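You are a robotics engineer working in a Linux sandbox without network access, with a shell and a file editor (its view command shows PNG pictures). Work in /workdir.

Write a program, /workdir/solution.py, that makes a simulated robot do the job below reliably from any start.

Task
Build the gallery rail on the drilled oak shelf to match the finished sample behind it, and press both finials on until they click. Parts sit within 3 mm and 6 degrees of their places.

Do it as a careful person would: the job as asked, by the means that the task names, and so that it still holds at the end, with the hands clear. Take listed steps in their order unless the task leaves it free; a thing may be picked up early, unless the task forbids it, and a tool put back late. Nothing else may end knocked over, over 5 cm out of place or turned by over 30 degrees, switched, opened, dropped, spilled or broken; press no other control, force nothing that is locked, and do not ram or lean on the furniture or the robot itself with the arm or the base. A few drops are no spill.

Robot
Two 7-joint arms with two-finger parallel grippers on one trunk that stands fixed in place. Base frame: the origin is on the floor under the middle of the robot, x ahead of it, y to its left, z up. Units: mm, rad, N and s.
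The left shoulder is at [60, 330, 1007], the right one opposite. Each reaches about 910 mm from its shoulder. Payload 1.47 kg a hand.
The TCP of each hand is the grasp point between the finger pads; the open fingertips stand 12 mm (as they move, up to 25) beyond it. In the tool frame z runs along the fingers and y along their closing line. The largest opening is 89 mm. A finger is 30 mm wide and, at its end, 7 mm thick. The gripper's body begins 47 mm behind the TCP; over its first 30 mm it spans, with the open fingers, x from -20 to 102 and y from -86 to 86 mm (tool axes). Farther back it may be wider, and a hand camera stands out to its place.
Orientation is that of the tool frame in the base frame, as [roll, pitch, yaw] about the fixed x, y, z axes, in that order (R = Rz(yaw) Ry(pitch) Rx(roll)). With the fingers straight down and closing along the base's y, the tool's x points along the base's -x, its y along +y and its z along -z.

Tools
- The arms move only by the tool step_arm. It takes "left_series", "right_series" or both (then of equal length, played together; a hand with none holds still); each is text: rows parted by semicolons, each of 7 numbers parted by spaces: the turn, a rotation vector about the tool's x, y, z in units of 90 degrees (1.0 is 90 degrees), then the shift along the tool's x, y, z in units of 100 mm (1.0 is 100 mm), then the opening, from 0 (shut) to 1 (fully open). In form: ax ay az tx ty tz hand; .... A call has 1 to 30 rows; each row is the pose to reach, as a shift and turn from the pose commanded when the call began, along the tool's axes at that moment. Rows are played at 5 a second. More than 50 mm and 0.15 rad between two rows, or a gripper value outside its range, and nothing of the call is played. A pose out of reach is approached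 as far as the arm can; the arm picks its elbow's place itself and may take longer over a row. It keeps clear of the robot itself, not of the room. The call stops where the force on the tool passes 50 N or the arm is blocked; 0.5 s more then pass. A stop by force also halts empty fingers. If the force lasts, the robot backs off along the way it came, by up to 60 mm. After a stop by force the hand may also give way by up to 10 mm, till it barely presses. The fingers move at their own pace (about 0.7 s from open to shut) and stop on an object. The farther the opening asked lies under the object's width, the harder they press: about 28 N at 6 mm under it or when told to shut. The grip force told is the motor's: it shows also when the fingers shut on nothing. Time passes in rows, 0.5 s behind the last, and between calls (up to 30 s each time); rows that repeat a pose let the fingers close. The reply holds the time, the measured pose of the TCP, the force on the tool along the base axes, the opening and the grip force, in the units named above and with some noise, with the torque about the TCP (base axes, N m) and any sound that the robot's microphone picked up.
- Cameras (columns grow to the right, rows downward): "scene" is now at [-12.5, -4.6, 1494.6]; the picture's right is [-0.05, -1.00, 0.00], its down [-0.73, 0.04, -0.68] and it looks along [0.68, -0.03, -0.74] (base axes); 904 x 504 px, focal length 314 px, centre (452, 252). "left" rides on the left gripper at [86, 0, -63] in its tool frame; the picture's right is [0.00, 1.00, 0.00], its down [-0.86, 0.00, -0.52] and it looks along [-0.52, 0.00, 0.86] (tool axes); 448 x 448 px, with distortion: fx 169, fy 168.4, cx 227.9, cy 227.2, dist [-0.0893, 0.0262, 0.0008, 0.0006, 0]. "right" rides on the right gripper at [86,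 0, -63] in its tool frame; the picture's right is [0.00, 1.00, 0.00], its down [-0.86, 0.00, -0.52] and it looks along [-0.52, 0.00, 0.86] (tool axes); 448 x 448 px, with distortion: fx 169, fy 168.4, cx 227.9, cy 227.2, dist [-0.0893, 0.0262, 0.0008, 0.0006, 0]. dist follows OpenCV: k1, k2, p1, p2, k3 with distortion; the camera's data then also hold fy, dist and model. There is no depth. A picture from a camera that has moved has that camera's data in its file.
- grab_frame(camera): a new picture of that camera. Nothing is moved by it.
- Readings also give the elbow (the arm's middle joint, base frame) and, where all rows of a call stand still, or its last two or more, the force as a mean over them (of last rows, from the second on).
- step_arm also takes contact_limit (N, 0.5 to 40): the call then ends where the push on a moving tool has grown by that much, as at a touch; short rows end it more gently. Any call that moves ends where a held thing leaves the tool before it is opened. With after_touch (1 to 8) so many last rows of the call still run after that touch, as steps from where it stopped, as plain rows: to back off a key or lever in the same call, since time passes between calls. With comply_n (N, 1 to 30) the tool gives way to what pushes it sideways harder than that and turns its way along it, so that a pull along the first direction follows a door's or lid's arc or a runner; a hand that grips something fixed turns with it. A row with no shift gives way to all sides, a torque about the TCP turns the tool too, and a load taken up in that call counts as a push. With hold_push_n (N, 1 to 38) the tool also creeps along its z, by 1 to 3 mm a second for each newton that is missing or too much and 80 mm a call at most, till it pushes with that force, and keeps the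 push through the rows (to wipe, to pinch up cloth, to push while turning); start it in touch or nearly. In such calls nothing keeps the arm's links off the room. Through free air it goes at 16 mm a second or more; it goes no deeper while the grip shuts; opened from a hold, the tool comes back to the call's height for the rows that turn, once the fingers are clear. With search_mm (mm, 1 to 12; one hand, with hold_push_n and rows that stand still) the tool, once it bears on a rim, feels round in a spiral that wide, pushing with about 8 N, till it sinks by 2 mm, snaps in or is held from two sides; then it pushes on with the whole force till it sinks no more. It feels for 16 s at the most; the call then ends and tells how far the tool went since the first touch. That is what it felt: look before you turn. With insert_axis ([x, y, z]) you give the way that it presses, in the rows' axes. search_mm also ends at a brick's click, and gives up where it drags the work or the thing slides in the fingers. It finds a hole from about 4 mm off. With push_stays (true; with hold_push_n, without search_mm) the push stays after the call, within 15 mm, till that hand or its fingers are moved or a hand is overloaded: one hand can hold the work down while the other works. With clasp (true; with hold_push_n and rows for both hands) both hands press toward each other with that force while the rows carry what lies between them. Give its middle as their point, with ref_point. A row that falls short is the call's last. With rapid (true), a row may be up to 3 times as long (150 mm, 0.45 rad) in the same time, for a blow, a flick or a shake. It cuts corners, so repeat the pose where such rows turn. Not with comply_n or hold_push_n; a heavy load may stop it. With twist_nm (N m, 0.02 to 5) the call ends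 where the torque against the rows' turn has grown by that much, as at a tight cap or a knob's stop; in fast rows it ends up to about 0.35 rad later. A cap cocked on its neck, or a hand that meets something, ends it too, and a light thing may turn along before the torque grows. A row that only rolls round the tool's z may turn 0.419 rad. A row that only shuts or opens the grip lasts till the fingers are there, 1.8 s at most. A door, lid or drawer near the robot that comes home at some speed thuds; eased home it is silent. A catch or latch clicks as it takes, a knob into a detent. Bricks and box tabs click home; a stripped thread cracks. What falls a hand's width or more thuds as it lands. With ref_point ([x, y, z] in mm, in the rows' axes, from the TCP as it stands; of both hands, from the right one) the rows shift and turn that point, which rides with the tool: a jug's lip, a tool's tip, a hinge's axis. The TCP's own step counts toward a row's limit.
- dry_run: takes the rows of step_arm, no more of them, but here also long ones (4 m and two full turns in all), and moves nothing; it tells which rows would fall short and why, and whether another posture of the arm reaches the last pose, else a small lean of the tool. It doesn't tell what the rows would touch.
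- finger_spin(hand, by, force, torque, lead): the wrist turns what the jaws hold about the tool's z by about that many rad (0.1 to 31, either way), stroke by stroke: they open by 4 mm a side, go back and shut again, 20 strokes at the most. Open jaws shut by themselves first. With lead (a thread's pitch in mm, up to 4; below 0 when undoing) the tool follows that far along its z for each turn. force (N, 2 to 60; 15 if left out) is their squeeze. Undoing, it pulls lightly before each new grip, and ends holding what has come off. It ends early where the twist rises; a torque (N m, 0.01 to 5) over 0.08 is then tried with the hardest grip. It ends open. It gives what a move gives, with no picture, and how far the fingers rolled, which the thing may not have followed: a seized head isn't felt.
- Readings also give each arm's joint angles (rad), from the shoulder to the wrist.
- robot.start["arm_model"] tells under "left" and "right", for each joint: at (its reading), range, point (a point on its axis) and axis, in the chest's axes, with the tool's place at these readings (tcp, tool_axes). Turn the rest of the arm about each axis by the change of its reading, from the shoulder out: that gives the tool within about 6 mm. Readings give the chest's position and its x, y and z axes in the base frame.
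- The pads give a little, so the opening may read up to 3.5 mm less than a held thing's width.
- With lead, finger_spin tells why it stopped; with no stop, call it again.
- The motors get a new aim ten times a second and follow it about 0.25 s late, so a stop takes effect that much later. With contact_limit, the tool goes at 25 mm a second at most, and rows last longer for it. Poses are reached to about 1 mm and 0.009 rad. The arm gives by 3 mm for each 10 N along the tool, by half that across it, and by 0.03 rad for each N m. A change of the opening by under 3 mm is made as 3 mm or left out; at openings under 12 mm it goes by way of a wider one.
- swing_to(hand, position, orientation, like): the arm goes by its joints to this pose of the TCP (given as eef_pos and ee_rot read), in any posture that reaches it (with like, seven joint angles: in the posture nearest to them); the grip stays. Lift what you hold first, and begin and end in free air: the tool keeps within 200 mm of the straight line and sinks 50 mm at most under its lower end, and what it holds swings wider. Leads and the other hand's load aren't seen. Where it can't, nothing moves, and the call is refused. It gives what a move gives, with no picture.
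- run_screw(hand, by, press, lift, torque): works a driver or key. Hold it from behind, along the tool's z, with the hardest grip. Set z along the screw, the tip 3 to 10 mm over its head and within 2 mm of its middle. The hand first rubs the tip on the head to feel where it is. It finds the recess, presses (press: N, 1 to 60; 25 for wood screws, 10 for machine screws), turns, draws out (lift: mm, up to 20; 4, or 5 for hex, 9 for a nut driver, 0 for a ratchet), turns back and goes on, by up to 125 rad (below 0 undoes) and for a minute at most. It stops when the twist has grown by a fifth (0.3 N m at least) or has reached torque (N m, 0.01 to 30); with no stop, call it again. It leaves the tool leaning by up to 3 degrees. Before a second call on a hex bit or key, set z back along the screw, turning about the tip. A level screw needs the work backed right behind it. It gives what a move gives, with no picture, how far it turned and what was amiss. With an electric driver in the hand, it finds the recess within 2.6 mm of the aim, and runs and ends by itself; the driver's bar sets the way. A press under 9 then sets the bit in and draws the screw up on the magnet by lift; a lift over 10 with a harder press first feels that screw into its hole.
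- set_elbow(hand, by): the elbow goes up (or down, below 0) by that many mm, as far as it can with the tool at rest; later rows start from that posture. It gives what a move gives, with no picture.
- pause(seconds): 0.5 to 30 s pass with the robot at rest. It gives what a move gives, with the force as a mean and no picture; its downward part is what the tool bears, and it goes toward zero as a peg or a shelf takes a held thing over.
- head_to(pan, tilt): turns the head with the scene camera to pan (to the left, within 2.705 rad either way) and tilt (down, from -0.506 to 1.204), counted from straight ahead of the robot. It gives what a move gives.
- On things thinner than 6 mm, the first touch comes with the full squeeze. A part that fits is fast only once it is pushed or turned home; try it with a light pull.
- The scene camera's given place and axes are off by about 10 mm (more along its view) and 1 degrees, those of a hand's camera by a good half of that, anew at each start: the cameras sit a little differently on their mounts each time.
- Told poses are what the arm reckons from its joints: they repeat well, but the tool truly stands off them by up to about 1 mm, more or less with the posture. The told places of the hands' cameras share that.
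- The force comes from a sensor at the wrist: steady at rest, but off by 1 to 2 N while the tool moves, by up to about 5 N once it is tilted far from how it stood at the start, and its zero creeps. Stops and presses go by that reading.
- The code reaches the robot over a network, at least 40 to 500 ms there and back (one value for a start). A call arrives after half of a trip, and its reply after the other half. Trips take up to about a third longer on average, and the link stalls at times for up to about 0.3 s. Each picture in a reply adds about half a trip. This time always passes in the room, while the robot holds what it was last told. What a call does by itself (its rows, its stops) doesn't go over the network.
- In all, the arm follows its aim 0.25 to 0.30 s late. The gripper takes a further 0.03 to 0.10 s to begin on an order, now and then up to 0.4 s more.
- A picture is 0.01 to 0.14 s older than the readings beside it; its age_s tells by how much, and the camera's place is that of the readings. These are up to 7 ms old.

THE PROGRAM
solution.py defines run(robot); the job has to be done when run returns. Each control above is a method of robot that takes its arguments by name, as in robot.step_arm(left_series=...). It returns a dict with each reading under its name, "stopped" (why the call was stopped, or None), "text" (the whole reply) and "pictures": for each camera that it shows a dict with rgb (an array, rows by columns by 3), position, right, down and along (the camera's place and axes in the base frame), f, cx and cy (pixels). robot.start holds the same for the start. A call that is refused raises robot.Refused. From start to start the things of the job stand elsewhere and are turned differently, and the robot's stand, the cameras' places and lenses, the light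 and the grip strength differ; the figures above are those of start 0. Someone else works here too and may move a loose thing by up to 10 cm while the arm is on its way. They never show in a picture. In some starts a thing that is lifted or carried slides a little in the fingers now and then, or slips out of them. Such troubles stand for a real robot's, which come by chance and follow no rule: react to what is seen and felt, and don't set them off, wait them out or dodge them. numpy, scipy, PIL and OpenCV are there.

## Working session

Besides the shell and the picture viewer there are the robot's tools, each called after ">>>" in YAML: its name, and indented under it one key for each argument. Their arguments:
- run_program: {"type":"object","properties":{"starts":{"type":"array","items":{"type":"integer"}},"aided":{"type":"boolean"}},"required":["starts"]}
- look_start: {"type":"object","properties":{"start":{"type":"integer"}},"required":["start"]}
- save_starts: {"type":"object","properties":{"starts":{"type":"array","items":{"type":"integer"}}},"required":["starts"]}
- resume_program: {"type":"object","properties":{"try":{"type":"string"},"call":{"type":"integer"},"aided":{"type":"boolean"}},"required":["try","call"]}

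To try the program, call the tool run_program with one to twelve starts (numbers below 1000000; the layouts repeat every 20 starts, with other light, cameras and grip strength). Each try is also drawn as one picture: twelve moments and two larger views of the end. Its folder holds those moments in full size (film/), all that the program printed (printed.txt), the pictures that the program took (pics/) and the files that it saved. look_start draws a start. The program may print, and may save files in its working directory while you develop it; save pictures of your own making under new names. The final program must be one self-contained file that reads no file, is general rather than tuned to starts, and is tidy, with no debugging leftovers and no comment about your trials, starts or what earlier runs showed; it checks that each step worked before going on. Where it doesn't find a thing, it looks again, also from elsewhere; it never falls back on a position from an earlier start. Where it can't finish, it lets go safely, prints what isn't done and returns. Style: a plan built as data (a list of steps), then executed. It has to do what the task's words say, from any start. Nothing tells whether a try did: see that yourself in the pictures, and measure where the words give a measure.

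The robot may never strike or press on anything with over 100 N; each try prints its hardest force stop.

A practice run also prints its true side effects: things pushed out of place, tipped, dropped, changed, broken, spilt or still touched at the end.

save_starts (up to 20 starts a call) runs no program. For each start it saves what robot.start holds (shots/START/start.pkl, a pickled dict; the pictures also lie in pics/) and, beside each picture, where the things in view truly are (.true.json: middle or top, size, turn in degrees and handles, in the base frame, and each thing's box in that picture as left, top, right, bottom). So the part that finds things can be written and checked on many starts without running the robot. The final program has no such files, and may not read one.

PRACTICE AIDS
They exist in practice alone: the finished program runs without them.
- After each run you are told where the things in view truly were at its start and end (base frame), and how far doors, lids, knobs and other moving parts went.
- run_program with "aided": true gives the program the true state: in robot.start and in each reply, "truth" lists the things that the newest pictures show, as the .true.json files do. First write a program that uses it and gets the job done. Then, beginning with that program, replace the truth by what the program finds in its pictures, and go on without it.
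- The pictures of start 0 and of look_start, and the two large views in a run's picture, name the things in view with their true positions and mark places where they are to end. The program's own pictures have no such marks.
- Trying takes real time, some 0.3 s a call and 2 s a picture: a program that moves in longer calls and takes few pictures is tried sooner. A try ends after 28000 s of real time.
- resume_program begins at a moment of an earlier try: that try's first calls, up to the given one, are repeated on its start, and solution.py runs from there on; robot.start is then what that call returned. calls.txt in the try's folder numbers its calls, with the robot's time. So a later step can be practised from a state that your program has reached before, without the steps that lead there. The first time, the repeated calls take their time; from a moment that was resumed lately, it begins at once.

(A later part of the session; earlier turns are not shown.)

```bash
cd /workdir; ls; ls dev dev/src; wc -l dev/src/*
```

```text
dev
pics
runs
shots
solution.py
start0
dev:
ba0.py
ba1.py
ed.py
ev.py
evlib.py
held.py
lg.sh
lib0.py
lib1.py
m1.py
m2.py
m3.py
make.sh
mv.py
o1.py
o10.py
o11.py
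o12.py
o13.py
o14.py
o15.py
o16.py
o17.py
o18.py
o19.py
o2.py
o20.py
o21.py
o22.py
o23.py
o24.py
o25.py
o26.py
o3.py
o4.py
o5.py
o6.py
o7.py
o8.py
o9.py
off.py
rect.py
shim.py
src
src_v1
src_v2
src_v3
src_v4
src_v5
stat.py
t_collect.py
t_drag.py
t_drop.py
t_fault.py
t_res.py
t_stats.py
t_turn.py
t_x.py
tr.py
v.png
v2.png
view.py
vis0.py
z.py

dev/src:
10_base.py
20_parts.py
30_arm.py
40_vision.py
45_search.py
50_grips.py
60_bench.py
70_plan.py
80_work.py
90_run.py
   76 dev/src/10_base.py
  207 dev/src/20_parts.py
  223 dev/src/30_arm.py
  180 dev/src/40_vision.py
  149 dev/src/45_search.py
  108 dev/src/50_grips.py
  270 dev/src/60_bench.py
  146 dev/src/70_plan.py
  289 dev/src/80_work.py
  201 dev/src/90_run.py
 1849 total
```

```bash
cd /workdir; cat dev/src/10_base* dev/src/20_parts* dev/src/30_arm*
```

```text
"""Builds the gallery rail on the drilled shelf and presses both finials home.

Lengths are in mm, angles in degrees and forces in N. A pose is a 4 x 4 matrix.
"""
import itertools
from collections import namedtuple
from contextlib import suppress

import cv2
import numpy as np
from scipy import ndimage
from scipy.optimize import least_squares
from scipy.spatial.transform import Rotation

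inv, norm = np.linalg.inv, np.linalg.norm


class Trouble(Exception):
    """A step did not work out."""


# ---------------------------------------------------------------- poses

def frame(position=(0, 0, 0), yaw=0.0, lean=0.0, roll=0.0):
    pose = np.eye(4)
    pose[:3, :3] = Rotation.from_euler("ZXY", [yaw, roll, -lean], degrees=True).as_matrix()
    pose[:3, 3] = position
    return pose


def tool(position=(0, 0, 0), yaw=0.0, lean=0.0, roll=0.0):
    """Fingers down, camera on the side of yaw; lean tips the fingers that way."""
    return frame(position, yaw, lean, roll) @ np.diag([1.0, -1.0, -1.0, 1.0])


def tool_angles(pose):
    yaw, roll, pitch = Rotation.from_matrix(pose[:3, :3] * [1, -1, -1]).as_euler("ZXY", degrees=True)
    return np.array([yaw, -pitch, roll])


def nudge(step):
    """The pose of a shift and a rotation vector."""
    pose = frame(step[:3])
    pose[:3, :3] = Rotation.from_rotvec(step[3:], degrees=True).as_matrix()
    return pose


def steps_of(pose):
    return np.r_[pose[:3, 3], Rotation.from_matrix(pose[:3, :3]).as_rotvec(degrees=True)]


def raised(pose, height):
    return frame((0, 0, height)) @ pose


def place(pose, points):
    """Points carried by one pose or by a stack of poses."""
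    return points @ np.swapaxes(pose[..., :3, :3], -1, -2) + pose[..., None, :3, 3]


def heading(vector):
    return np.degrees(np.arctan2(vector[1], vector[0]))


def wrap(angle):
    return (angle + 180) % 360 - 180


def unit(vectors):
    return vectors / (norm(vectors, axis=-1, keepdims=True) + 1e-9)


def dot(a, b):
    return np.sum(a * b, axis=-1, keepdims=True)


# ---------------------------------------------------------------- the parts

RING = np.stack([np.cos(np.arange(24) * np.pi / 12), np.sin(np.arange(24) * np.pi / 12)], axis=1)
UP = np.array([0.0, 0.0, 1.0])


def corners(box):
    return np.array(list(itertools.product(*np.transpose(box))), float)


def lattice(box, spacing):
    lines = [np.linspace(low, high, int((high - low) / spacing) + 2) for low, high in np.transpose(box)]
    return np.array(list(itertools.product(*lines)))


def along_loop(loop, spacing):
    """Evenly spaced points along a closed line, and its direction at each."""
    sides = np.roll(loop, -1, axis=0) - loop
    ends = np.cumsum(norm(sides, axis=1))
    stations = np.arange(spacing / 2, ends[-1], spacing)
    side = np.searchsorted(ends, stations)
    tangents = unit(sides[side])
    return loop[side] + sides[side] - (ends[side] - stations)[:, None] * tangents, tangents


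def crosses(eye, points, boxes, margin=0.0, reach=np.inf):
    """Which lines of sight from the eye through the points meet a box; reach 1 ends them at the points."""
    grown = boxes + [[-margin], [margin]]
    times = (grown[:, :, None] - eye) / (points - eye + 1e-9)
    enter, leave = times.min(axis=1).max(axis=-1), times.max(axis=1).min(axis=-1)
    return ((enter < leave) & (leave > 0) & (enter < reach)).any(axis=0)


def box_distance(points, boxes):
    """How far points lie outside the nearest of some boxes."""
    nearest = np.inf
    for low, high in boxes:
        nearest = np.minimum(nearest, np.maximum(low - points, points - high).max(axis=-1))
    return nearest


class Turned:
    """A part from the lathe, as convex pieces of (height, radius); height 0 is the face that it stands on.

    Its beds are the ways it can rest on a flat top, as poses over the origin with its length along x.
    """
    round = True

    def __init__(self, name, width, pieces, dark=False):
        self.name, self.width, self.dark = name, width, dark
        self.pieces = [np.array([(*(r * spoke), h) for h, r in piece for spoke in RING]) for piece in pieces]
        self.boxes = np.array([[piece.min(axis=0), piece.max(axis=0)] for piece in self.pieces])
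        self.corners = np.vstack([piece[::6] for piece in self.pieces])
        self.foot, self.top = self.corners[:, 2].min(), self.corners[:, 2].max()
        self.radius = self.corners[:, 0].max()
        self.skin = np.vstack([piece[::3] for piece in self.pieces]
                              + [lattice([(0, 0, self.foot), (0, 0, self.top)], 5)])
        lying = frame((0, 0, self.radius), 0, -90) @ frame((0, 0, -(self.foot + self.top) / 2))
        self.beds = [lying] if self.foot < 0 else [frame(), lying]

    def outline(self, eye, up):
        """Points of the outline seen from the eye, the outline's direction there, and which are hole rims."""
        ahead = unit([0, 0, self.top / 2] - eye)
        right = unit(np.cross(ahead, [0.3, 0.5, 0.1]))
        axes = np.stack([right, np.cross(right, ahead)], axis=1)

        def flat(points):
            return np.float32(100 * (points - eye) @ axes / dot(points - eye, ahead))

        loops = [piece[cv2.convexHull(flat(piece), returnPoints=False)[:, 0]] for piece in self.pieces]
        points, tangents = [], []
        for loop in loops:
            own, directions = along_loop(loop, 1.2)
            others = [flat(other) for other in loops if other is not loop]
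            beside = flat(own + 0.5 * unit(np.cross(directions, eye - own)))
            free = [all(cv2.pointPolygonTest(other, tuple(spot.tolist()), False) < 0 for other in others)
                    for spot in beside]
            points.append(own[free])
            tangents.append(directions[free])
        points = np.vstack(points)
        return points, np.vstack(tangents), np.zeros(len(points), bool)


class Plank:
    """A flat part, as boxes with holes through them; its beds are flat, on either side and upside down."""
    round = dark = False

    def __init__(self, name, boxes, holes, bore=3.3):
        self.name, self.boxes, self.holes = name, np.array(boxes, float), np.array(holes, float)
        self.corners = np.vstack([corners(box) for box in self.boxes])
        self.foot, self.top = self.corners[:, 2].min(), self.corners[:, 2].max()
        self.width = np.ptp(self.corners[:, 1])
        centred = frame((0, 0, -(self.foot + self.top) / 2))
        turned = [frame(roll=roll) @ centred for roll in (0, 90, -90, 180)]
        self.beds = [raised(pose, -place(pose, self.corners)[:, 2].min()) for pose in turned]
        self.faces = [self.upper_edges(bed, bore) for bed in self.beds]
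        self.skin = np.vstack([points[~in_hole] for points, _, in_hole in self.faces[::3]])

    def upper_edges(self, bed, bore):
        boxes = np.sort(place(bed, self.boxes), axis=1)
        rims = [along_loop(corners(box)[[1, 5, 7, 3]], 4.0) for box in boxes]
        count = sum(len(points) for points, _ in rims)
        for x, y, _ in place(bed, self.holes) if abs(bed[2, 2]) > 0.5 else ():
            top = max(high[2] for low, high in boxes if low[0] < x < high[0])
            rims.append(along_loop((x, y, top) + np.c_[bore * RING[::-1], np.zeros(24)], 1.0))
        points, tangents = (np.vstack(part) for part in zip(*rims))
        return place(inv(bed), points), tangents @ bed[:3, :3], np.arange(len(points)) >= count

    def outline(self, eye, up):
        """As for a turned part, but only the upper edges, which stay sharp in any light."""
        index = np.argmax([bed[2, :3] @ up for bed in self.beds])
        points, tangents, in_hole = self.faces[index]
        beside = points + 0.6 * np.cross(tangents, self.beds[index][2, :3])
        keep = ~np.where(in_hole, crosses(eye, points, self.boxes, -0.2, 1.0), crosses(eye, beside, self.boxes))
        return points[keep], tangents[keep], in_hole[keep]


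PEG_BODY, RAIL_HEIGHT, SHELF_HEIGHT, RACK_HEIGHT, PITCH = 46.0, 14.0, 21.0, 18.0, 72.0
TENON = [(-10, 2.3), (-9, 3.1), (0, 3.1)]
SPINDLE_HALF = [TENON, [(0, 6.5), (7, 6.5)], [(7, 5.5), (10, 5.5), (11, 4.6)]]
SPINDLE = Turned("spindle", 13.0, SPINDLE_HALF + [[(PEG_BODY - h, r) for h, r in piece] for piece in SPINDLE_HALF]
                 + [[(11, 4.6), (15, 5.8), (20, 7.25), (23, 7.5), (26, 7.25), (31, 5.8), (35, 4.6)]])
POST = Turned("post", 20.0, [TENON, [(0, 10), (23, 10), (PEG_BODY, 10)],
                             [(PEG_BODY, 3.1), (58, 3.1), (69, 3.1), (70, 2.3)]], dark=True)
FINIAL = Turned("finial", 19.0, [[(0, 9), (3.5, 9), (5.5, 7.5)],
                                 [(5, 7.2), (9, 8.9), (13, 9.3), (17, 8.5), (21, 5.9), (23.5, 2.3)]], dark=True)
SHORT_RAIL = Plank("short rail", [[(-72, -10, 0), (-51.6, 10, 7)], [(-51.6, -10, 0), (72, 10, 14)]],
                   [(x, 0, 0) for x in (-62, 0, 60)], 3.6)
LONG_RAIL = Plank("long rail", [[(-190, -10, 7), (-169.6, 10, 14)], [(-169.6, -10, 0), (169.6, 10, 14)],
                                [(169.6, -10, 7), (190, 10, 14)]],
                  [(x, 0, 0) for x in (-180, -108, -36, 36, 108, 180)], 3.6)
SHELF = Plank("shelf", [[(-80, -200, -19), (80, 200, 0)]],
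              [(-62, y, 0) for y in (-180, -108, -36, 36, 108, 180)]
              + [(x, y, 0) for x in (0, 60) for y in (-180, 180)])
RACK_HOLES = [(x, y, 0) for x in (-24, 24) for y in (-72, -36, 0, 36, 72)]
RACK = Plank("rack", [[(-42, -100, -RACK_HEIGHT), (42, 100, 0)]], RACK_HOLES + [(0, -92, 0), (0, 92, 0)])
PARTS = {LONG_RAIL: 1, SHORT_RAIL: 2, POST: 2, SPINDLE: 8, FINIAL: 2}
PEGS = (POST, SPINDLE)


class Thing:
    """A part and where it is: local is its pose on the thing or in the hand that carries it, if any.

    A rough thing was not measured well enough for anything but to be laid on the bare table.
    """

    def __init__(self, kind, local, carrier=None, rough=False):
        self.kind, self.local, self.carrier, self.rough = kind, local, carrier, rough

    @property
    def pose(self):
        return self.carrier.pose @ self.local if self.carrier else self.local

    def put(self, pose, carrier):
        self.local, self.carrier = inv(carrier.pose) @ pose if carrier else pose, carrier

    @property
    def corners(self):
        return place(self.pose, self.kind.corners)

    @property
    def middle(self):
        return place(self.pose, np.array([[0, 0, (self.kind.foot + self.kind.top) / 2]]))[0]

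    @property
    def bed(self):
        return max(self.kind.beds, key=lambda bed: bed[2, :3] @ self.pose[2, :3])

    @property
    def upright(self):
        return self.pose[2, 2] > 0.8

    @property
    def overturned(self):
        return not (self.kind.round or self.upright)

    @property
    def pegged(self):
        return self.kind in PEGS and isinstance(self.carrier, Thing)


def same_place(thing, other):
    return norm(thing.middle - other.middle) < 12


def distance(thing, other):
    """About how far the surface of a thing lies outside another."""
    return box_distance(place(inv(other.pose) @ thing.pose, thing.kind.skin), other.kind.boxes).min()


def fingertip(gap):
    """How far the fingertips stand beyond the TCP."""
    return np.sqrt(55 ** 2 - (gap / 2 - 9) ** 2) - 29.9


def hand_boxes(gap):
    """The fingers, then the rest of the hand, as boxes in the tool frame."""
    half, tip = gap / 2, fingertip(gap)
    finger = np.array([[(-15, half, tip - 12), (15, half + 7, tip)], [(-15, half, tip - 42), (15, half + 15, tip - 12)],
                       [(-15, half + 2, tip - 55), (15, half + 30, tip - 42)],
                       [(-15, half + 2, -50), (15, np.clip(half + 47, 60, 87), tip - 55)]])
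    other = np.sort(finger * [1, -1, 1], axis=1)
    body = [[(-28, -56, -100), (34, 56, -47)], [(-45, -58, -290), (45, 58, -100)],
            [(-61, -22, -130), (-28, 22, -84)], [(74, -17, -106), (117, 17, -68)]]
    return np.vstack([finger, other, body])


# ---------------------------------------------------------------- the arms

FULL_GAP = 88.7
UPPER_ARM, FOREARM, ELBOW_KINK = 297.7, 351.2, np.radians(12.75)
WRIST_ALONG, WRIST_ACROSS = 247.0, 76.0
AT_EASE = [-0.3, -0.3, 0.0, 2.3, 0.0, 1.1, -0.3]
TILTS = np.arange(-40, 41, 5)
SLIDE = 18.0
DRIFT = 0.27  # a hand that pushes down gives way outward by this share


class Arm:
    """One arm, with the pose that it was last told (aim) and the one that it reports (pose)."""

    def __init__(self, robot, side):
        self.robot, self.side = robot, side
        self.sign = 1 if side == "left" else -1
        self.shoulder = np.add(robot.start["chest position"], robot.start["arm_model"][side]["point"][0])
        self.offset = np.zeros(3)
        self.read(robot.start)
        self.aim, self.gap, self.parked = self.pose, FULL_GAP, False
        self.load, self.held_width, self.slid, self.taken_at = None, 0.0, False, None
        self.zero = self.force
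        picture = robot.start["pictures"][side]
        camera = frame(picture["position"])
        axes = np.transpose([picture["right"], picture["down"], picture["along"]])
        camera[:3, :3] = Rotation.from_matrix(axes).as_matrix()
        self.mount = inv(self.pose) @ camera

    def read(self, reply):
        self.reply = reply
        self.pose = frame(reply[self.side + "_eef_pos"] + self.offset)
        self.pose[:3, :3] = Rotation.from_euler("xyz", reply[self.side + "_ee_rot"]).as_matrix()
        self.opening = reply[self.side + "_opening"]
        self.force = np.array(reply[self.side + "_ft_force"])

    def call(self, control, **arguments):
        try:
            self.read(control(**arguments))
        except self.robot.Refused as refusal:
            raise Trouble(f"the {self.side} arm refused a move: {refusal}") from None

    @property
    def holding(self):
        return self.load is not None and self.opening > 4

    def take(self, thing):
        thing.put(thing.pose, self)
        self.load, self.held_width, self.slid, self.taken_at = thing, self.opening, False, self.pose

    def mind_load(self):
        """Fingers that have shut further have lost their load, or caught it by a thinner end."""
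        if not self.holding:
            self.aim = self.pose
            raise Trouble(f"the {self.load.kind.name} slipped out of the fingers")
        if self.opening < self.held_width - 2.5:
            note("SLID", self.held_width, self.opening, self.force)  #D
            self.held_width, self.slid = self.opening, True
            self.load.put(raised(self.load.pose, -SLIDE), self)

    @property
    def inward(self):
        return unit((self.shoulder - self.pose[:3, 3]) * [1, 1, 0])

    def bearing(self, point):
        return heading(point - self.shoulder)

    def posture(self, poses):
        """Spare reach, bend of the wrist and turn of the last joint at a stack of poses, elbow up."""
        along = poses[..., :3, 2]
        flange = poses[..., :3, 3] - WRIST_ALONG * along - self.shoulder
        outward = across = unit(flange - dot(flange, along) * along)
        for _ in range(3):
            wrist = flange - WRIST_ACROSS * across
            length, line = norm(wrist, axis=-1, keepdims=True), unit(wrist)
            cosine = (length ** 2 + FOREARM ** 2 - UPPER_ARM ** 2) / (2 * length * FOREARM)
            droop = np.arccos(np.clip(cosine, -1, 1)) + ELBOW_KINK
            forearm = np.cos(droop) * line + np.sin(droop) * unit(line * line[..., 2:] - UP)
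            sideways = forearm - dot(forearm, along) * along
            across = unit(sideways)
        bend = np.degrees(np.arctan2(norm(sideways, axis=-1), dot(forearm, along)[..., 0]))
        bend = np.where(dot(across, outward)[..., 0] > 0, bend, -bend)
        turn = np.degrees(np.arctan2(dot(across, poses[..., :3, 1]), dot(across, poses[..., :3, 0])))
        return UPPER_ARM + FOREARM - length[..., 0], bend, turn[..., 0]

    def strain(self, poses):
        """0 where the arm is at ease; 1 and more where it cannot be relied on."""
        spare, bend, turn = self.posture(poses)
        return (np.maximum(0, (25 - spare) / 20) ** 2 + np.maximum(0, (28 - bend) / 14) ** 2
                + np.maximum(0, (abs(turn) - 140) / 28) ** 2)

    def follow(self, poses, gap=None, stride=45.0, rest=0, **options):
        """Moves through the poses in straight lines; tells whether the last one was reached unstopped."""
        self.gap, self.parked = self.gap if gap is None else min(gap, FULL_GAP), False
        rows, last = [], self.aim
        for pose in poses:
            step = steps_of(inv(last) @ pose)
            count = int(np.ceil(max(norm(step[:3]) / stride, norm(step[3:]) / 7.5, 0.1)))
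            rows += [last @ nudge(step * (i + 1) / count) for i in range(count)]
            last = pose
        rows += [last] * rest
        for first in range(0, len(rows), 30):
            batch = rows[first:first + 30]
            numbers = [np.r_[step[3:] / 90, step[:3] / 100, self.gap / FULL_GAP]
                       for step in (steps_of(inv(self.aim) @ row) for row in batch)]
            series = "; ".join(" ".join(f"{value:.5f}" for value in row) for row in numbers)
            self.call(self.robot.step_arm, **{self.side + "_series": series}, **options)
            self.aim, line = batch[-1].copy(), unit(batch[-1][:3, 3] - self.aim[:3, 3])
            if self.load:
                self.mind_load()
            if self.reply["stopped"]:
                self.aim[:3, 3] += line * (line @ (self.pose - self.aim)[:3, 3])
            miss = steps_of(inv(self.aim) @ self.pose)
            astray = (norm(miss[:3]) > 6 or norm(miss[3:]) > 2) and (norm(self.force) < 7 or self.reply["stopped"])
            if astray:
                self.aim = self.pose
            if astray or self.reply["stopped"]:
                return False
        return True

    def rise(self, height, **options):
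        return self.follow([raised(self.aim, height)], **options)

    def grip(self, gap):
        self.follow([self.aim], gap, rest=3)

    def tare(self):
        self.follow([self.aim], rest=2)
        self.zero = self.force

    def touch(self, depth):
        """Goes down gently by up to depth; tells whether it came to bear on something."""
        bottom = self.pose[2, 3] - depth
        for _ in range(5):
            if (self.force - self.zero)[2] < 1.5:
                if self.rise(bottom - self.aim[2, 3], stride=1, contact_limit=2):
                    return False
                self.rise(-2, rest=2)
            push = self.force - self.zero
            note("   touch", self.pose[2, 3] - bottom - depth, push, self.reply[self.side + "_wrist_torque"])  #D
            if push[2] > 6:
                self.rise(push[2] / 2, rest=2)
            elif push[2] >= 1.5:
                return True
        return False

    def shortfall(self, poses, relief, gap=None):
        """How far each of a stack of poses has to rise for hand and load to clear a chart of heights."""
        boxes = np.vstack([hand_boxes(self.gap), hand_boxes(self.gap if gap is None else gap)[:8]])
        points = [lattice(box, 28) for box in boxes]
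        if self.load:
            points.append(place(self.load.local, self.load.kind.skin))
        points = place(poses, np.vstack(points))
        return (look_up(np.broadcast_to(relief, CHART_SHAPE), points) - points[..., 2]).max(axis=-1)

    def travel(self, goal, relief, gap=None):
        """Goes to a pose with hand and load kept above a height, or a chart of heights, on the way."""
        ends = []
        for pose in (self.aim, goal):
            angles, unwound = tool_angles(pose), self.bearing(pose[:3, 3]) + self.posture(pose)[2]
            ends.append(np.r_[pose[:3, 3], unwound + wrap(angles[0] - unwound), angles[1:]])
        change, stride = ends[1] - ends[0], 24 if self.load else 44
        count = int(np.ceil(max(norm(change[:3]) / stride, norm(change[3:]) / 7.3, 1)))
        way = []
        for i in range(count + 1):
            position, (yaw, lean, roll) = np.split(ends[0] + change * i / count, 2)
            bearing, tilts = self.bearing(position), TILTS * (0 < i < count)
            choices = np.array([frame(position, bearing, tilt) for tilt in tilts]) @ tool(0, yaw - bearing, lean, roll)
            lift = np.maximum(0, self.shortfall(choices, relief, gap))
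            choices[:, 2, 3] += lift
            way.append(choices[np.argmin(self.strain(choices) + (tilts / 35) ** 2 + lift / 300)])
        way, rows = np.array(way), np.arange(count + 1)
        way[:, 2, 3] = (way[:, 2, 3] - stride * np.maximum(0, abs(rows - rows[:, None]) - 1)).max(axis=1)
        if not self.follow([way[0], *way, way[-1], goal], gap, rest=1):
            raise Trouble(f"the {self.side} arm did not get where it was sent")
        self.aim = self.aim @ nudge(0.4 * steps_of(inv(self.aim) @ self.pose))

    def park(self, floor):
        """Draws the hand back to its own side and puts the joints at ease."""
        if self.parked:
            return
        self.rise(max(0, floor + 80 - self.pose[2, 3]))
        position = self.shoulder + [370, 120 * self.sign, -20]
        swing = dict(hand=self.side, position=position.tolist(), orientation=[np.pi, 0, 0], like=AT_EASE)
        try:
            self.call(self.robot.swing_to, **swing)
        except Trouble:
            self.travel(tool(position), floor)
            self.call(self.robot.swing_to, **swing)
        self.aim, self.parked = self.pose, True

    def settle(self, goal, point, within=0.4, yaw_within=1.0):
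        """Comes down to a pose, and again until a point of the tool frame is over its place.

        The arm lands on a coarse grid that shifts with each move, so only the axes that are off are moved.
        """
        self.follow([goal])
        for _ in range(10):
            miss = (place(self.pose, point[None]) - place(goal, point[None]))[0] * [1, 1, 0]
            turn = steps_of(self.pose @ inv(goal))[5]
            off, askew = abs(miss) > within, abs(turn) > yaw_within
            if not (off.any() or askew):
                return
            again = self.aim.copy()
            again[:3, :3] = frame(yaw=-0.7 * turn * askew)[:3, :3] @ again[:3, :3]
            again[:3, 3] -= 0.7 * miss * off
            away = again.copy()
            away[:3, :3] = frame(yaw=1.3 * np.sign(turn) * askew)[:3, :3] @ away[:3, :3]
            away[:3, 3] += 2.6 * np.sign(miss) * off + [0, 0, 2]
            self.follow([away, again])

    def eye(self, position, yaw, lean):
        """The pose that puts the camera at a place, drawn in toward the shoulder as far as need be."""
        pose = tool(position, yaw, lean)
        pose[:3, 3] -= pose[:3, :3] @ self.mount[:3, 3]
        while self.posture(pose)[0] < 15:
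            pose[:2, 3] -= 5 * unit(pose[:2, 3] - self.shoulder[:2])
        return pose

    def look(self):
        return View(self, self.robot.grab_frame(camera=self.side)["pictures"][self.side])
```

```bash
cd /workdir; cat dev/src/50_grips* dev/src/60_bench*
```

```text
# ---------------------------------------------------------------- grips

Grip = namedtuple("Grip", "local cost width gap")
SPINS = np.array([frame(yaw=yaw) for yaw in range(0, 360, 10)])
OPEN_BY, TIPPED = 16.0, 22.0


def pad_grip(width, point, lean, depth, aside=0.0, yaw=0.0, roll=0.0):
    """The tool's pose on a part that has the point on the pads, depth behind their tips."""
    return tool(point, yaw, lean, roll) @ frame((-aside, 0, depth - fingertip(width)))


def low_grip(width, along, lean, yaw=0.0):
    """A grip on a low part, with the pads' lowest corner just above its foot."""
    tilt, side = np.radians(max(abs(lean), 1)), np.copysign(1, lean)
    inward = min(15 * np.cos(tilt), 11 / np.tan(2 * tilt))
    return frame((along, 0, 2.0), yaw) @ pad_grip(width, (-side * inward, 0, 0), lean, 0, -15 * side)


def stations(kind):
    return (-30, -10, 10, 30, 50) if kind is SHORT_RAIL else range(-144, 145, 36)


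def fine_grips(kind, upright):
    """The ways to hold a well measured part so that it can be put in its place, each with its drawback."""
    width = kind.width
    if kind is FINIAL and upright:
        ways = [(low_grip(width, 0, lean), ((lean - 10) / 35) ** 2) for lean in (0, 10, 20, 28, 35, 42)]
    elif kind is FINIAL:
        ways = [(pad_grip(width, (0, 0, 13), 82, 5.5, -2.5), 0.0)]
    elif kind in PEGS and upright:
        point = (0, 0, 33 if kind is SPINDLE else 24)
        ways = [(pad_grip(width, point, lean, 0), ((lean - 12) / 30) ** 2) for lean in (5, 12, 20, 27, 34, 41, 48)]
    elif kind in PEGS:
        ways = [(pad_grip(width, (0, 0, 42), lean, 3.5, 9), 1.0) for lean in (68, 76)]
    else:
        choices = [(x, yaw, lean, (x / 120) ** 2 + ((lean - 10) / 45) ** 2)
                   for x in stations(kind) for yaw in (0, 180) for lean in (-30, -15, 0, 15, 25, 35, 45)]
        ways = [(low_grip(width, x, lean, yaw), cost) for x, yaw, lean, cost in choices]
        ways += [(pad_grip(width, (x, 0, 7), lean, 10, 0, yaw, roll), cost + 2) for x, yaw, lean, cost in choices
                 for roll in (-35, 35) if kind is LONG_RAIL and abs(lean) < 30]
    return [Grip(local, cost, width, width + OPEN_BY) for local, cost in ways]


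def rough_grips(kind, bed):
    """The ways to get hold of a part at all, wherever it lies: across it, askew or, a peg, by its ends."""
    length, width, _ = np.ptp(place(bed, kind.corners), axis=0)
    if kind is FINIAL:
        ways = [(low_grip(width, 0, lean, yaw), (lean / 45) ** 2, width, length)
                for yaw in range(0, 360, 30) for lean in (0, 20, 35, 50)]
    else:
        places, skews = ((-18, 0, 18), (0, -20, 20, -35, 35)) if kind.round else (stations(kind), (0,))
        ways = [(low_grip(width, x, lean, yaw + skew), (3 * x / length) ** 2 + (lean / 45) ** 2 + abs(skew) / 25,
                 width, width / np.cos(np.radians(skew)) + 30 * np.tan(np.radians(abs(skew))))
                for x, lean, yaw, skew in itertools.product(places, (-30, -15, 0, 15, 30, 45), (0, 180), skews)]
    if kind in PEGS:
        ways += [(frame((0, y, 0)) @ low_grip(length, 0, lean, yaw), 2 + (lean / 45) ** 2, length, length)
                 for y in (-11, 0, 11) for lean in (0, 20) for yaw in (-90, 90)]
    return [Grip(inv(bed) @ local, cost + squeeze, held, min(span + spare, FULL_GAP))
            for local, cost, held, span in ways for spare, squeeze in ((OPEN_BY, 0.0), (OPEN_BY / 2, 1.0))]


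def pushing_grips(thing, ahead):
    """The ways to set the shut fingertips just behind a part, to push it along the x axis of a pose under it."""
    ways, solid = [], place(inv(ahead), thing.corners)
    fingers = np.vstack([lattice(box, 4) for box in hand_boxes(0)[[0, 1, 4, 5]]])
    for yaw, lean, roll in itertools.product(range(0, 360, 90), (0, 20, 35), (-20, 0, 20)):
        points = place(tool(0, yaw, lean, roll), fingers)
        lift = 4.5 - points[:, 2].min()
        tips = points[points[:, 2] + lift < solid[:, 2].max() + 4]
        for aside in (-8, 0, 8):
            pose = tool((solid[:, 0].min() - 4 - tips[:, 0].max(), aside - tips[:, 1].mean(), lift), yaw, lean, roll)
            ways.append(Grip(inv(thing.pose) @ ahead @ pose, norm([lean / 40, roll / 30, aside / 12]) ** 2, 0, 0))
    return ways


def passing_grips(rail, sign, yaw):
    """The grips of giver and taker for a quarter turn of a rail, and the bed that it then has."""
    def across(bed, along):
        width = np.ptp(place(bed, rail.kind.corners)[:, 1])
        local = inv(bed) @ low_grip(width, along * np.cos(np.radians(yaw)), 0, yaw)
        return Grip(local, 0.0, width, width + OPEN_BY)

    give = across(rail.bed, -28)
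    turned = max(rail.kind.beds, key=lambda bed: sign * bed[2, :3] @ give.local[:3, 1])
    return give, across(turned, 28), turned


def tipped(thing):
    """A finial leaning on the rim of its foot, from where it rights itself."""
    return Thing(thing.kind, thing.pose @ frame((0, 0, thing.kind.radius * np.sin(np.radians(TIPPED))), 0, -TIPPED))


def readings(thing):
    """A lying spindle has its top at whichever end suits."""
    if thing.kind is not SPINDLE or thing.upright:
        return [thing]
    return [thing, Thing(SPINDLE, frame(thing.middle, 180) @ frame(-thing.middle) @ thing.pose)]


def standings(thing):
    """The poses that count as the same: a round part on its foot may be turned any way."""
    if not (thing.kind.round and thing.upright) or thing.rough:
        return thing.pose[None]
    origin = frame(thing.pose[:3, 3])
    return origin @ SPINS @ inv(origin) @ thing.pose


# ---------------------------------------------------------------- the bench: what is where

TABLE_GUESS, TABLE_END, CLUTTER_HEIGHT = 740.0, 210.0, 110.0
TRACE, FAINT, HUNCH, SURE = 0.38, 0.45, 0.62, 0.85


class Bench:
    """Finds the parts and keeps track of them."""

    def __init__(self, robot):
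        self.arms = [Arm(robot, "left"), Arm(robot, "right")]
        self.things, self.shelf, self.rack = [], None, None
        self.table, self.clutter = TABLE_GUESS, np.zeros(CHART_SHAPE, bool)
        self.failed_grips = []

    @property
    def resting(self):
        return [thing for thing in self.things if not isinstance(thing.carrier, Arm)]

    @property
    def floor(self):
        """The height that an empty hand keeps above on its way."""
        return max([self.table + 90] + [thing.corners[:, 2].max() for thing in self.resting]) + 14

    def relief(self):
        """The chart of heights that a loaded hand keeps above on its way."""
        chart = np.maximum(relief_of(self.resting, self.table), self.table + CLUTTER_HEIGHT * self.clutter)
        return ndimage.maximum_filter(chart, 13) + 12

    @property
    def open_table(self):
        """The chart of where parts can lie: off the clutter, and short of the table's end beyond the rack."""
        return ~self.clutter & (np.arange(*AREA[:, 1], CELL) < self.rack.middle[1] + TABLE_END)

    def others(self, thing):
        return [other for other in self.things if other is not thing]

    def use(self, arm):
        for other in self.arms:
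            if other is not arm:
                other.park(self.floor)

    def look_from(self, arm, position, yaw=None, lean=20):
        self.use(arm)
        position = np.array(position, float)
        pose = arm.eye(position, arm.bearing(position) if yaw is None else yaw, lean)
        arm.travel(pose, min(self.floor, pose[2, 3]), FULL_GAP)
        return arm.look()

    def overview(self, arm, shift=0.0):
        return [self.look_from(arm, (640 + shift, arm.sign * y + shift, self.table + 300)) for y in (400, 130)]

    @staticmethod
    def nearest(views, point, count=1):
        """The views of one camera that show a point best."""
        views = sorted(views, key=lambda view: norm(view.camera[:3, 3] - point) + 1e3 * ~view.shows(point[None])[0])
        return [view for view in views if view.arm is views[0].arm][:count]

    # ------------------------------------------------------------ the first look

    def survey(self):
        """Finds the shelf, fits each camera's seat on it, then finds the rack and all parts."""
        for arm in self.arms:
            arm.park(self.floor)
        views = [view for arm in self.arms for view in self.calibrate(arm)]
        for shift in (40, -40, None):
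            if self.find_rack(views):
                break
            if shift is None:
                raise Trouble("the rack was not found")
            views = [view for arm in self.arms for view in self.overview(arm, shift)]
        self.map_clutter(views, 50)
        self.find_missing(views)
        self.map_clutter(views, 10)

    def calibrate(self, arm):
        for shift in (0, 40, -40):
            views = self.overview(arm, shift)
            level = self.table + SHELF_HEIGHT
            _, middle, yaw = match(woodiness(plan_view(views, level)), 160, 400)
            guesses = [frame((*middle, level), yaw + turn) for turn in (0, 180)]
            pose, share = best_fit(SHELF, guesses, views[1:], [], np.array([20, 20, 20, 1, 1, 5]), spans=(16, 8, 4, 2))
            note("shelf", steps_of(pose), share)  #D
            if share > 0.8:
                break
        else:
            raise Trouble("the shelf was not found")
        shelf, side = Thing(SHELF, frame((*pose[:2, 3], level), heading(pose[:, 0]))), arm.sign
        close = [self.look_from(arm, shelf.pose[:3, 3] + (x, side * y, z), side * yaw, lean)
                 for x, y, z, yaw, lean in ((-70, 20, 210, -20, 20), (-30, 60, 190, 65, 15),
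                                            (0, 80, 170, -15, -12), (-50, 90, 210, -95, 42))]
        shelf.local, share = fit(shelf, views[1:] + close, [], np.array([10, 10, 10, 0.2, 0.2, 5]),
                                 spans=(16, 8, 4, 2, 2), mount_spread=np.array([8, 8, 15, 1, 1, 1]))
        note("calibrated", arm.side, steps_of(shelf.pose), share, steps_of(arm.mount))  #D
        if share < 0.7:
            raise Trouble(f"the {arm.side} camera could not be fitted to the shelf")
        if self.shelf is None:
            self.shelf, self.table = shelf, shelf.pose[2, 3] - SHELF_HEIGHT
            self.things.append(shelf)
        else:
            arm.offset = self.shelf.pose[:3, 3] - shelf.pose[:3, 3]
            arm.aim = frame(arm.offset) @ arm.aim
            arm.read(arm.reply)
            for view in views:
                view.tool = frame(arm.offset) @ view.tool
        return views

    def find_rack(self, views):
        """Finds the rack, and tells the dark posts in it from the spindles."""
        chart = woodiness(plan_view(views, self.table + RACK_HEIGHT))
        blank(chart, self.shelf, 7)
        _, middle, yaw = match(chart, 84, 200)
        self.rack = Thing(RACK, frame((*middle, self.table + RACK_HEIGHT), yaw))
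        pegs = [Thing(POST, frame(hole), self.rack) for hole in RACK_HOLES]
        view, = self.nearest(views, self.rack.middle)
        self.rack.local, share = fit(self.rack, [view], pegs, LOOSE)
        note("rack", steps_of(self.rack.pose), share)  #D
        if share < 0.6:
            return False
        light = [sample(view.rgb, view.pixels(place(peg.pose, np.outer((38, 42, 46), UP)))[None])[..., 0].mean()
                 for peg in pegs]
        note("peg light", np.array(light))  #D
        for index in np.argsort(light)[PARTS[POST]:]:
            pegs[index].kind = SPINDLE
        self.things += [self.rack] + pegs
        return True

    def map_clutter(self, views, least):
        """Charts whatever is at least so wide and is neither table, mat nor a known thing."""
        rgb = plan_view(views, self.table)
        clutter = np.uint8((woodiness(rgb) > 0.8) | (rgb[..., 1] > 1.6 * np.median(rgb[..., 1])))
        for thing in self.things:
            blank(clutter, thing, 35)
        self.clutter = cv2.morphologyEx(clutter, cv2.MORPH_OPEN, np.ones([int(least / CELL)] * 2, np.uint8)) > 0

    def room(self, points, ignore=None):
        """How far points on the table lie from anything that is not bare table."""
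        bare = np.uint8(self.open_table)
        for thing in self.others(ignore):
            blank(bare, thing, 0)
        return look_up(ndimage.distance_transform_edt(np.pad(bare[1:-1, 1:-1], 1)) * CELL, points)

    # ------------------------------------------------------------ looking again

    def grounded(self, kind, pose):
        return raised(pose, max(0, self.table - place(pose, kind.corners)[:, 2].min()))

    def refresh(self, thing, views):
        """Measures a loose part anew; tells whether it is about where it was believed to be."""
        pose, share = fit(thing, views, self.others(thing), LOOSE)
        note("refresh", thing.kind.name, steps_of(frame(-thing.middle) @ pose @ inv(thing.pose) @ frame(thing.middle)), share)  #D
        found = share > (0.4 if thing.carrier else 0.7)
        if found:
            thing.put(self.grounded(thing.kind, pose), thing.carrier)
        return found

    def refresh_base(self, base, views, point):
        """The same for shelf or rack, exact at one point: the camera may be a little off in height and tilt.

        A view may show only one edge, so the base is taken to have moved far only if that fits clearly better.
        """
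        pivot = frame(point)
        near, far = (fit(base, views, self.others(base), spread, pivot) for spread in (UNMOVED, ASLANT))
        pose, share = far if far[1] > near[1] + 0.04 else near
        step = steps_of(inv(pivot) @ pose @ inv(base.pose) @ pivot)
        note("refresh", base.kind.name, step, share)  #D
        if share > 0.4:
            base.local = pivot @ nudge(step * [1, 1, 0, 0, 0, 1]) @ inv(pivot) @ base.pose
        return share > 0.4

    @staticmethod
    def is_there(thing, views):
        """Whether a peg hides the dark dot of its hole, or a finial the pale rail round its pin."""
        rings = [thing.pose[:3, 3] + np.c_[radius * RING[::2], np.zeros(12)] for radius in (1.2, 6.8)]
        colours = [sample(view.rgb, view.pixels(np.array(rings))) for view in views
                   if view.shows(rings[0]).all() and unit(view.camera[:3, 3] - rings[0][0])[2] > 0.6]
        if thing.kind is FINIAL:
            signs = [np.median(redness(outer)) / 0.016 for _, outer in colours]
        else:
            signs = [np.median(inner[:, 0]) / np.sort(outer[:, 0])[2] / 0.62 for inner, outer in colours]
        note("   there?", thing.kind.name, thing.pose[:3, 3], np.array(signs))  #D
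        return not signs or np.median(signs) > 1

    def free_holes(self, kind):
        """The spots in the shelf and the rack that no peg is known to stand in."""
        spots = [Thing(kind, frame(hole), base) for base, holes in ((self.shelf, SHELF.holes), (self.rack, RACK_HOLES))
                 for hole in holes]
        return [spot for spot in spots if not any(thing.pegged and same_place(thing, spot) for thing in self.things)]

    def take_stock(self, shift, seats):
        """Looks the whole bench over, forgets the parts that are gone and searches for all that are missing."""
        views = []
        for arm in sorted(self.arms, key=lambda arm: arm.parked):
            spots = [self.shelf.middle + (0, arm.sign * y, 0) for y in (20, 130)]
            spots += [self.rack.middle] if self.rack.middle[1] * arm.sign > 0 else []
            views += [self.look_from(arm, (x + shift / 2, y + shift / 2, self.floor + 112)) for x, y, _ in spots]
            views += self.overview(arm, shift)
        for base in (self.shelf, self.rack):
            self.find_base(base, views)
        for thing in [thing for thing in self.things if thing.kind in PARTS]:
            near = self.nearest(views, thing.middle, 2)
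            if thing.rough or not (thing.carrier or self.refresh(thing, near)):
                self.things.remove(thing)
            elif thing.carrier and thing.kind is FINIAL and not self.is_there(thing, near):
                self.things.remove(thing)
        self.find_missing(views, seats)

    def find_base(self, base, views):
        """Follows the shelf or the rack to where it now stands."""
        if self.refresh_base(base, self.nearest(views, base.middle, 2), base.middle):
            return
        chart = woodiness(plan_view(views, base.pose[2, 3]))
        blank(chart, self.rack if base is self.shelf else self.shelf, 7)
        _, middle, yaw = match(chart, *np.ptp(base.kind.corners, axis=0)[:2])
        before, turn = base.local, wrap(2 * (yaw - heading(base.pose[:, 0]))) / 2
        base.local = frame((*middle, before[2, 3]), heading(before[:, 0]) + turn)
        if not self.refresh_base(base, self.nearest(views, base.middle, 2), base.middle):
            base.local = before
            raise Trouble(f"the {base.kind.name} was not found")

    def find_missing(self, views, seats=()):
        """Searches for the parts that are not accounted for, the large ones first."""
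        wood = np.max([woodiness(plan_view(views, self.table + height)) for height in (10, 30)], axis=0) > 0.5
        wood &= ndimage.binary_erosion(self.open_table, iterations=8, border_value=1)
        cells = AREA[0] + 2 * CELL * np.argwhere(wood[::2, ::2])
        for kind, count in PARTS.items():
            for _ in range(count - sum(thing.kind is kind for thing in self.things)):
                self.find(kind, views, cells, [seat for seat in seats if seat.kind is kind])

    def find(self, kind, views, cells, seats):
        """Follows up the leads to one part. It may also have dropped into a hole, or onto one of the seats."""
        if kind in PEGS:
            seats = [spot for spot in self.free_holes(kind) if self.is_there(spot, views)]
        elif kind is FINIAL:
            seats = [seat for seat in seats if self.is_there(seat, self.nearest(views, seat.middle, 2))]
        found = [(HUNCH, Thing(kind, seat.local, seat.carrier, rough=not kind.round)) for seat in seats]
        for lead, spot in Search(kind, views, self.things, self.table).leads(cells, 4):
            if lead > TRACE:
                score, thing = self.examine(kind, spot)
                note("lead", kind.name, lead, spot, "->", score, thing.middle, thing.pose[2, :3], "rough" * thing.rough)  #D
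                found += [(score, thing)] if score > FAINT else []
                if score - self.doubt(thing) > SURE:
                    break
        if found:
            self.things.append(max(found, key=lambda lead: lead[0] - self.doubt(lead[1]))[1])
        note("FOUND" if found else "NOT FOUND", kind.name, self.things[-1].middle, self.things[-1].carrier and "seat")  #D

    def doubt(self, thing):
        """Grows with each time that the fingers failed to take something at about that place."""
        return 0.09 * sum(norm(pose[:2, 3] - thing.middle[:2]) < 45 for pose in self.failed_grips)

    def examine(self, kind, spot):
        """Looks at a lead from close by: how sure it is that the part lies there, and the part as measured."""
        arm = min(self.arms, key=lambda arm: norm(arm.shoulder - spot[:3]))
        views = [self.look_from(arm, (*(spot[:2] + 45 * side), self.floor + 112)) for side in RING[4::8]]
        search = Search(kind, views, self.things, self.table)
        (score, spot), bed = max(((search.hone(spot, bed), bed) for bed in kind.beds), key=lambda lead: lead[0][0])
        thing = Thing(kind, poses_of(spot[None])[0] @ bed, rough=True)
        if spot[2] - self.table < (20 if kind.round else 6) and (kind.round or abs(spot[4]) < 900 / search.length):
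            shifts = PITCH * np.arange(-2, 3) if kind is LONG_RAIL else [0]
            turns = [0] if kind is LONG_RAIL else range(0, 360, 45 if kind is FINIAL else 180)
            guesses = [frame((*spot[:2], self.table), spot[3] + turn) @ frame((shift, 0, 0)) @ bed
                       for bed, shift, turn in itertools.product(kind.beds, shifts, turns)]
            pose, share = best_fit(kind, guesses, views, self.things, LOOSE, spans=(6, 3, 2, 2))
            note("   fit", share, pose[2])  #D
            if share > 0.75 and place(pose, kind.corners)[:, 2].min() < self.table + 5:
                return 1.0, Thing(kind, self.grounded(kind, pose))
        return score, thing
```

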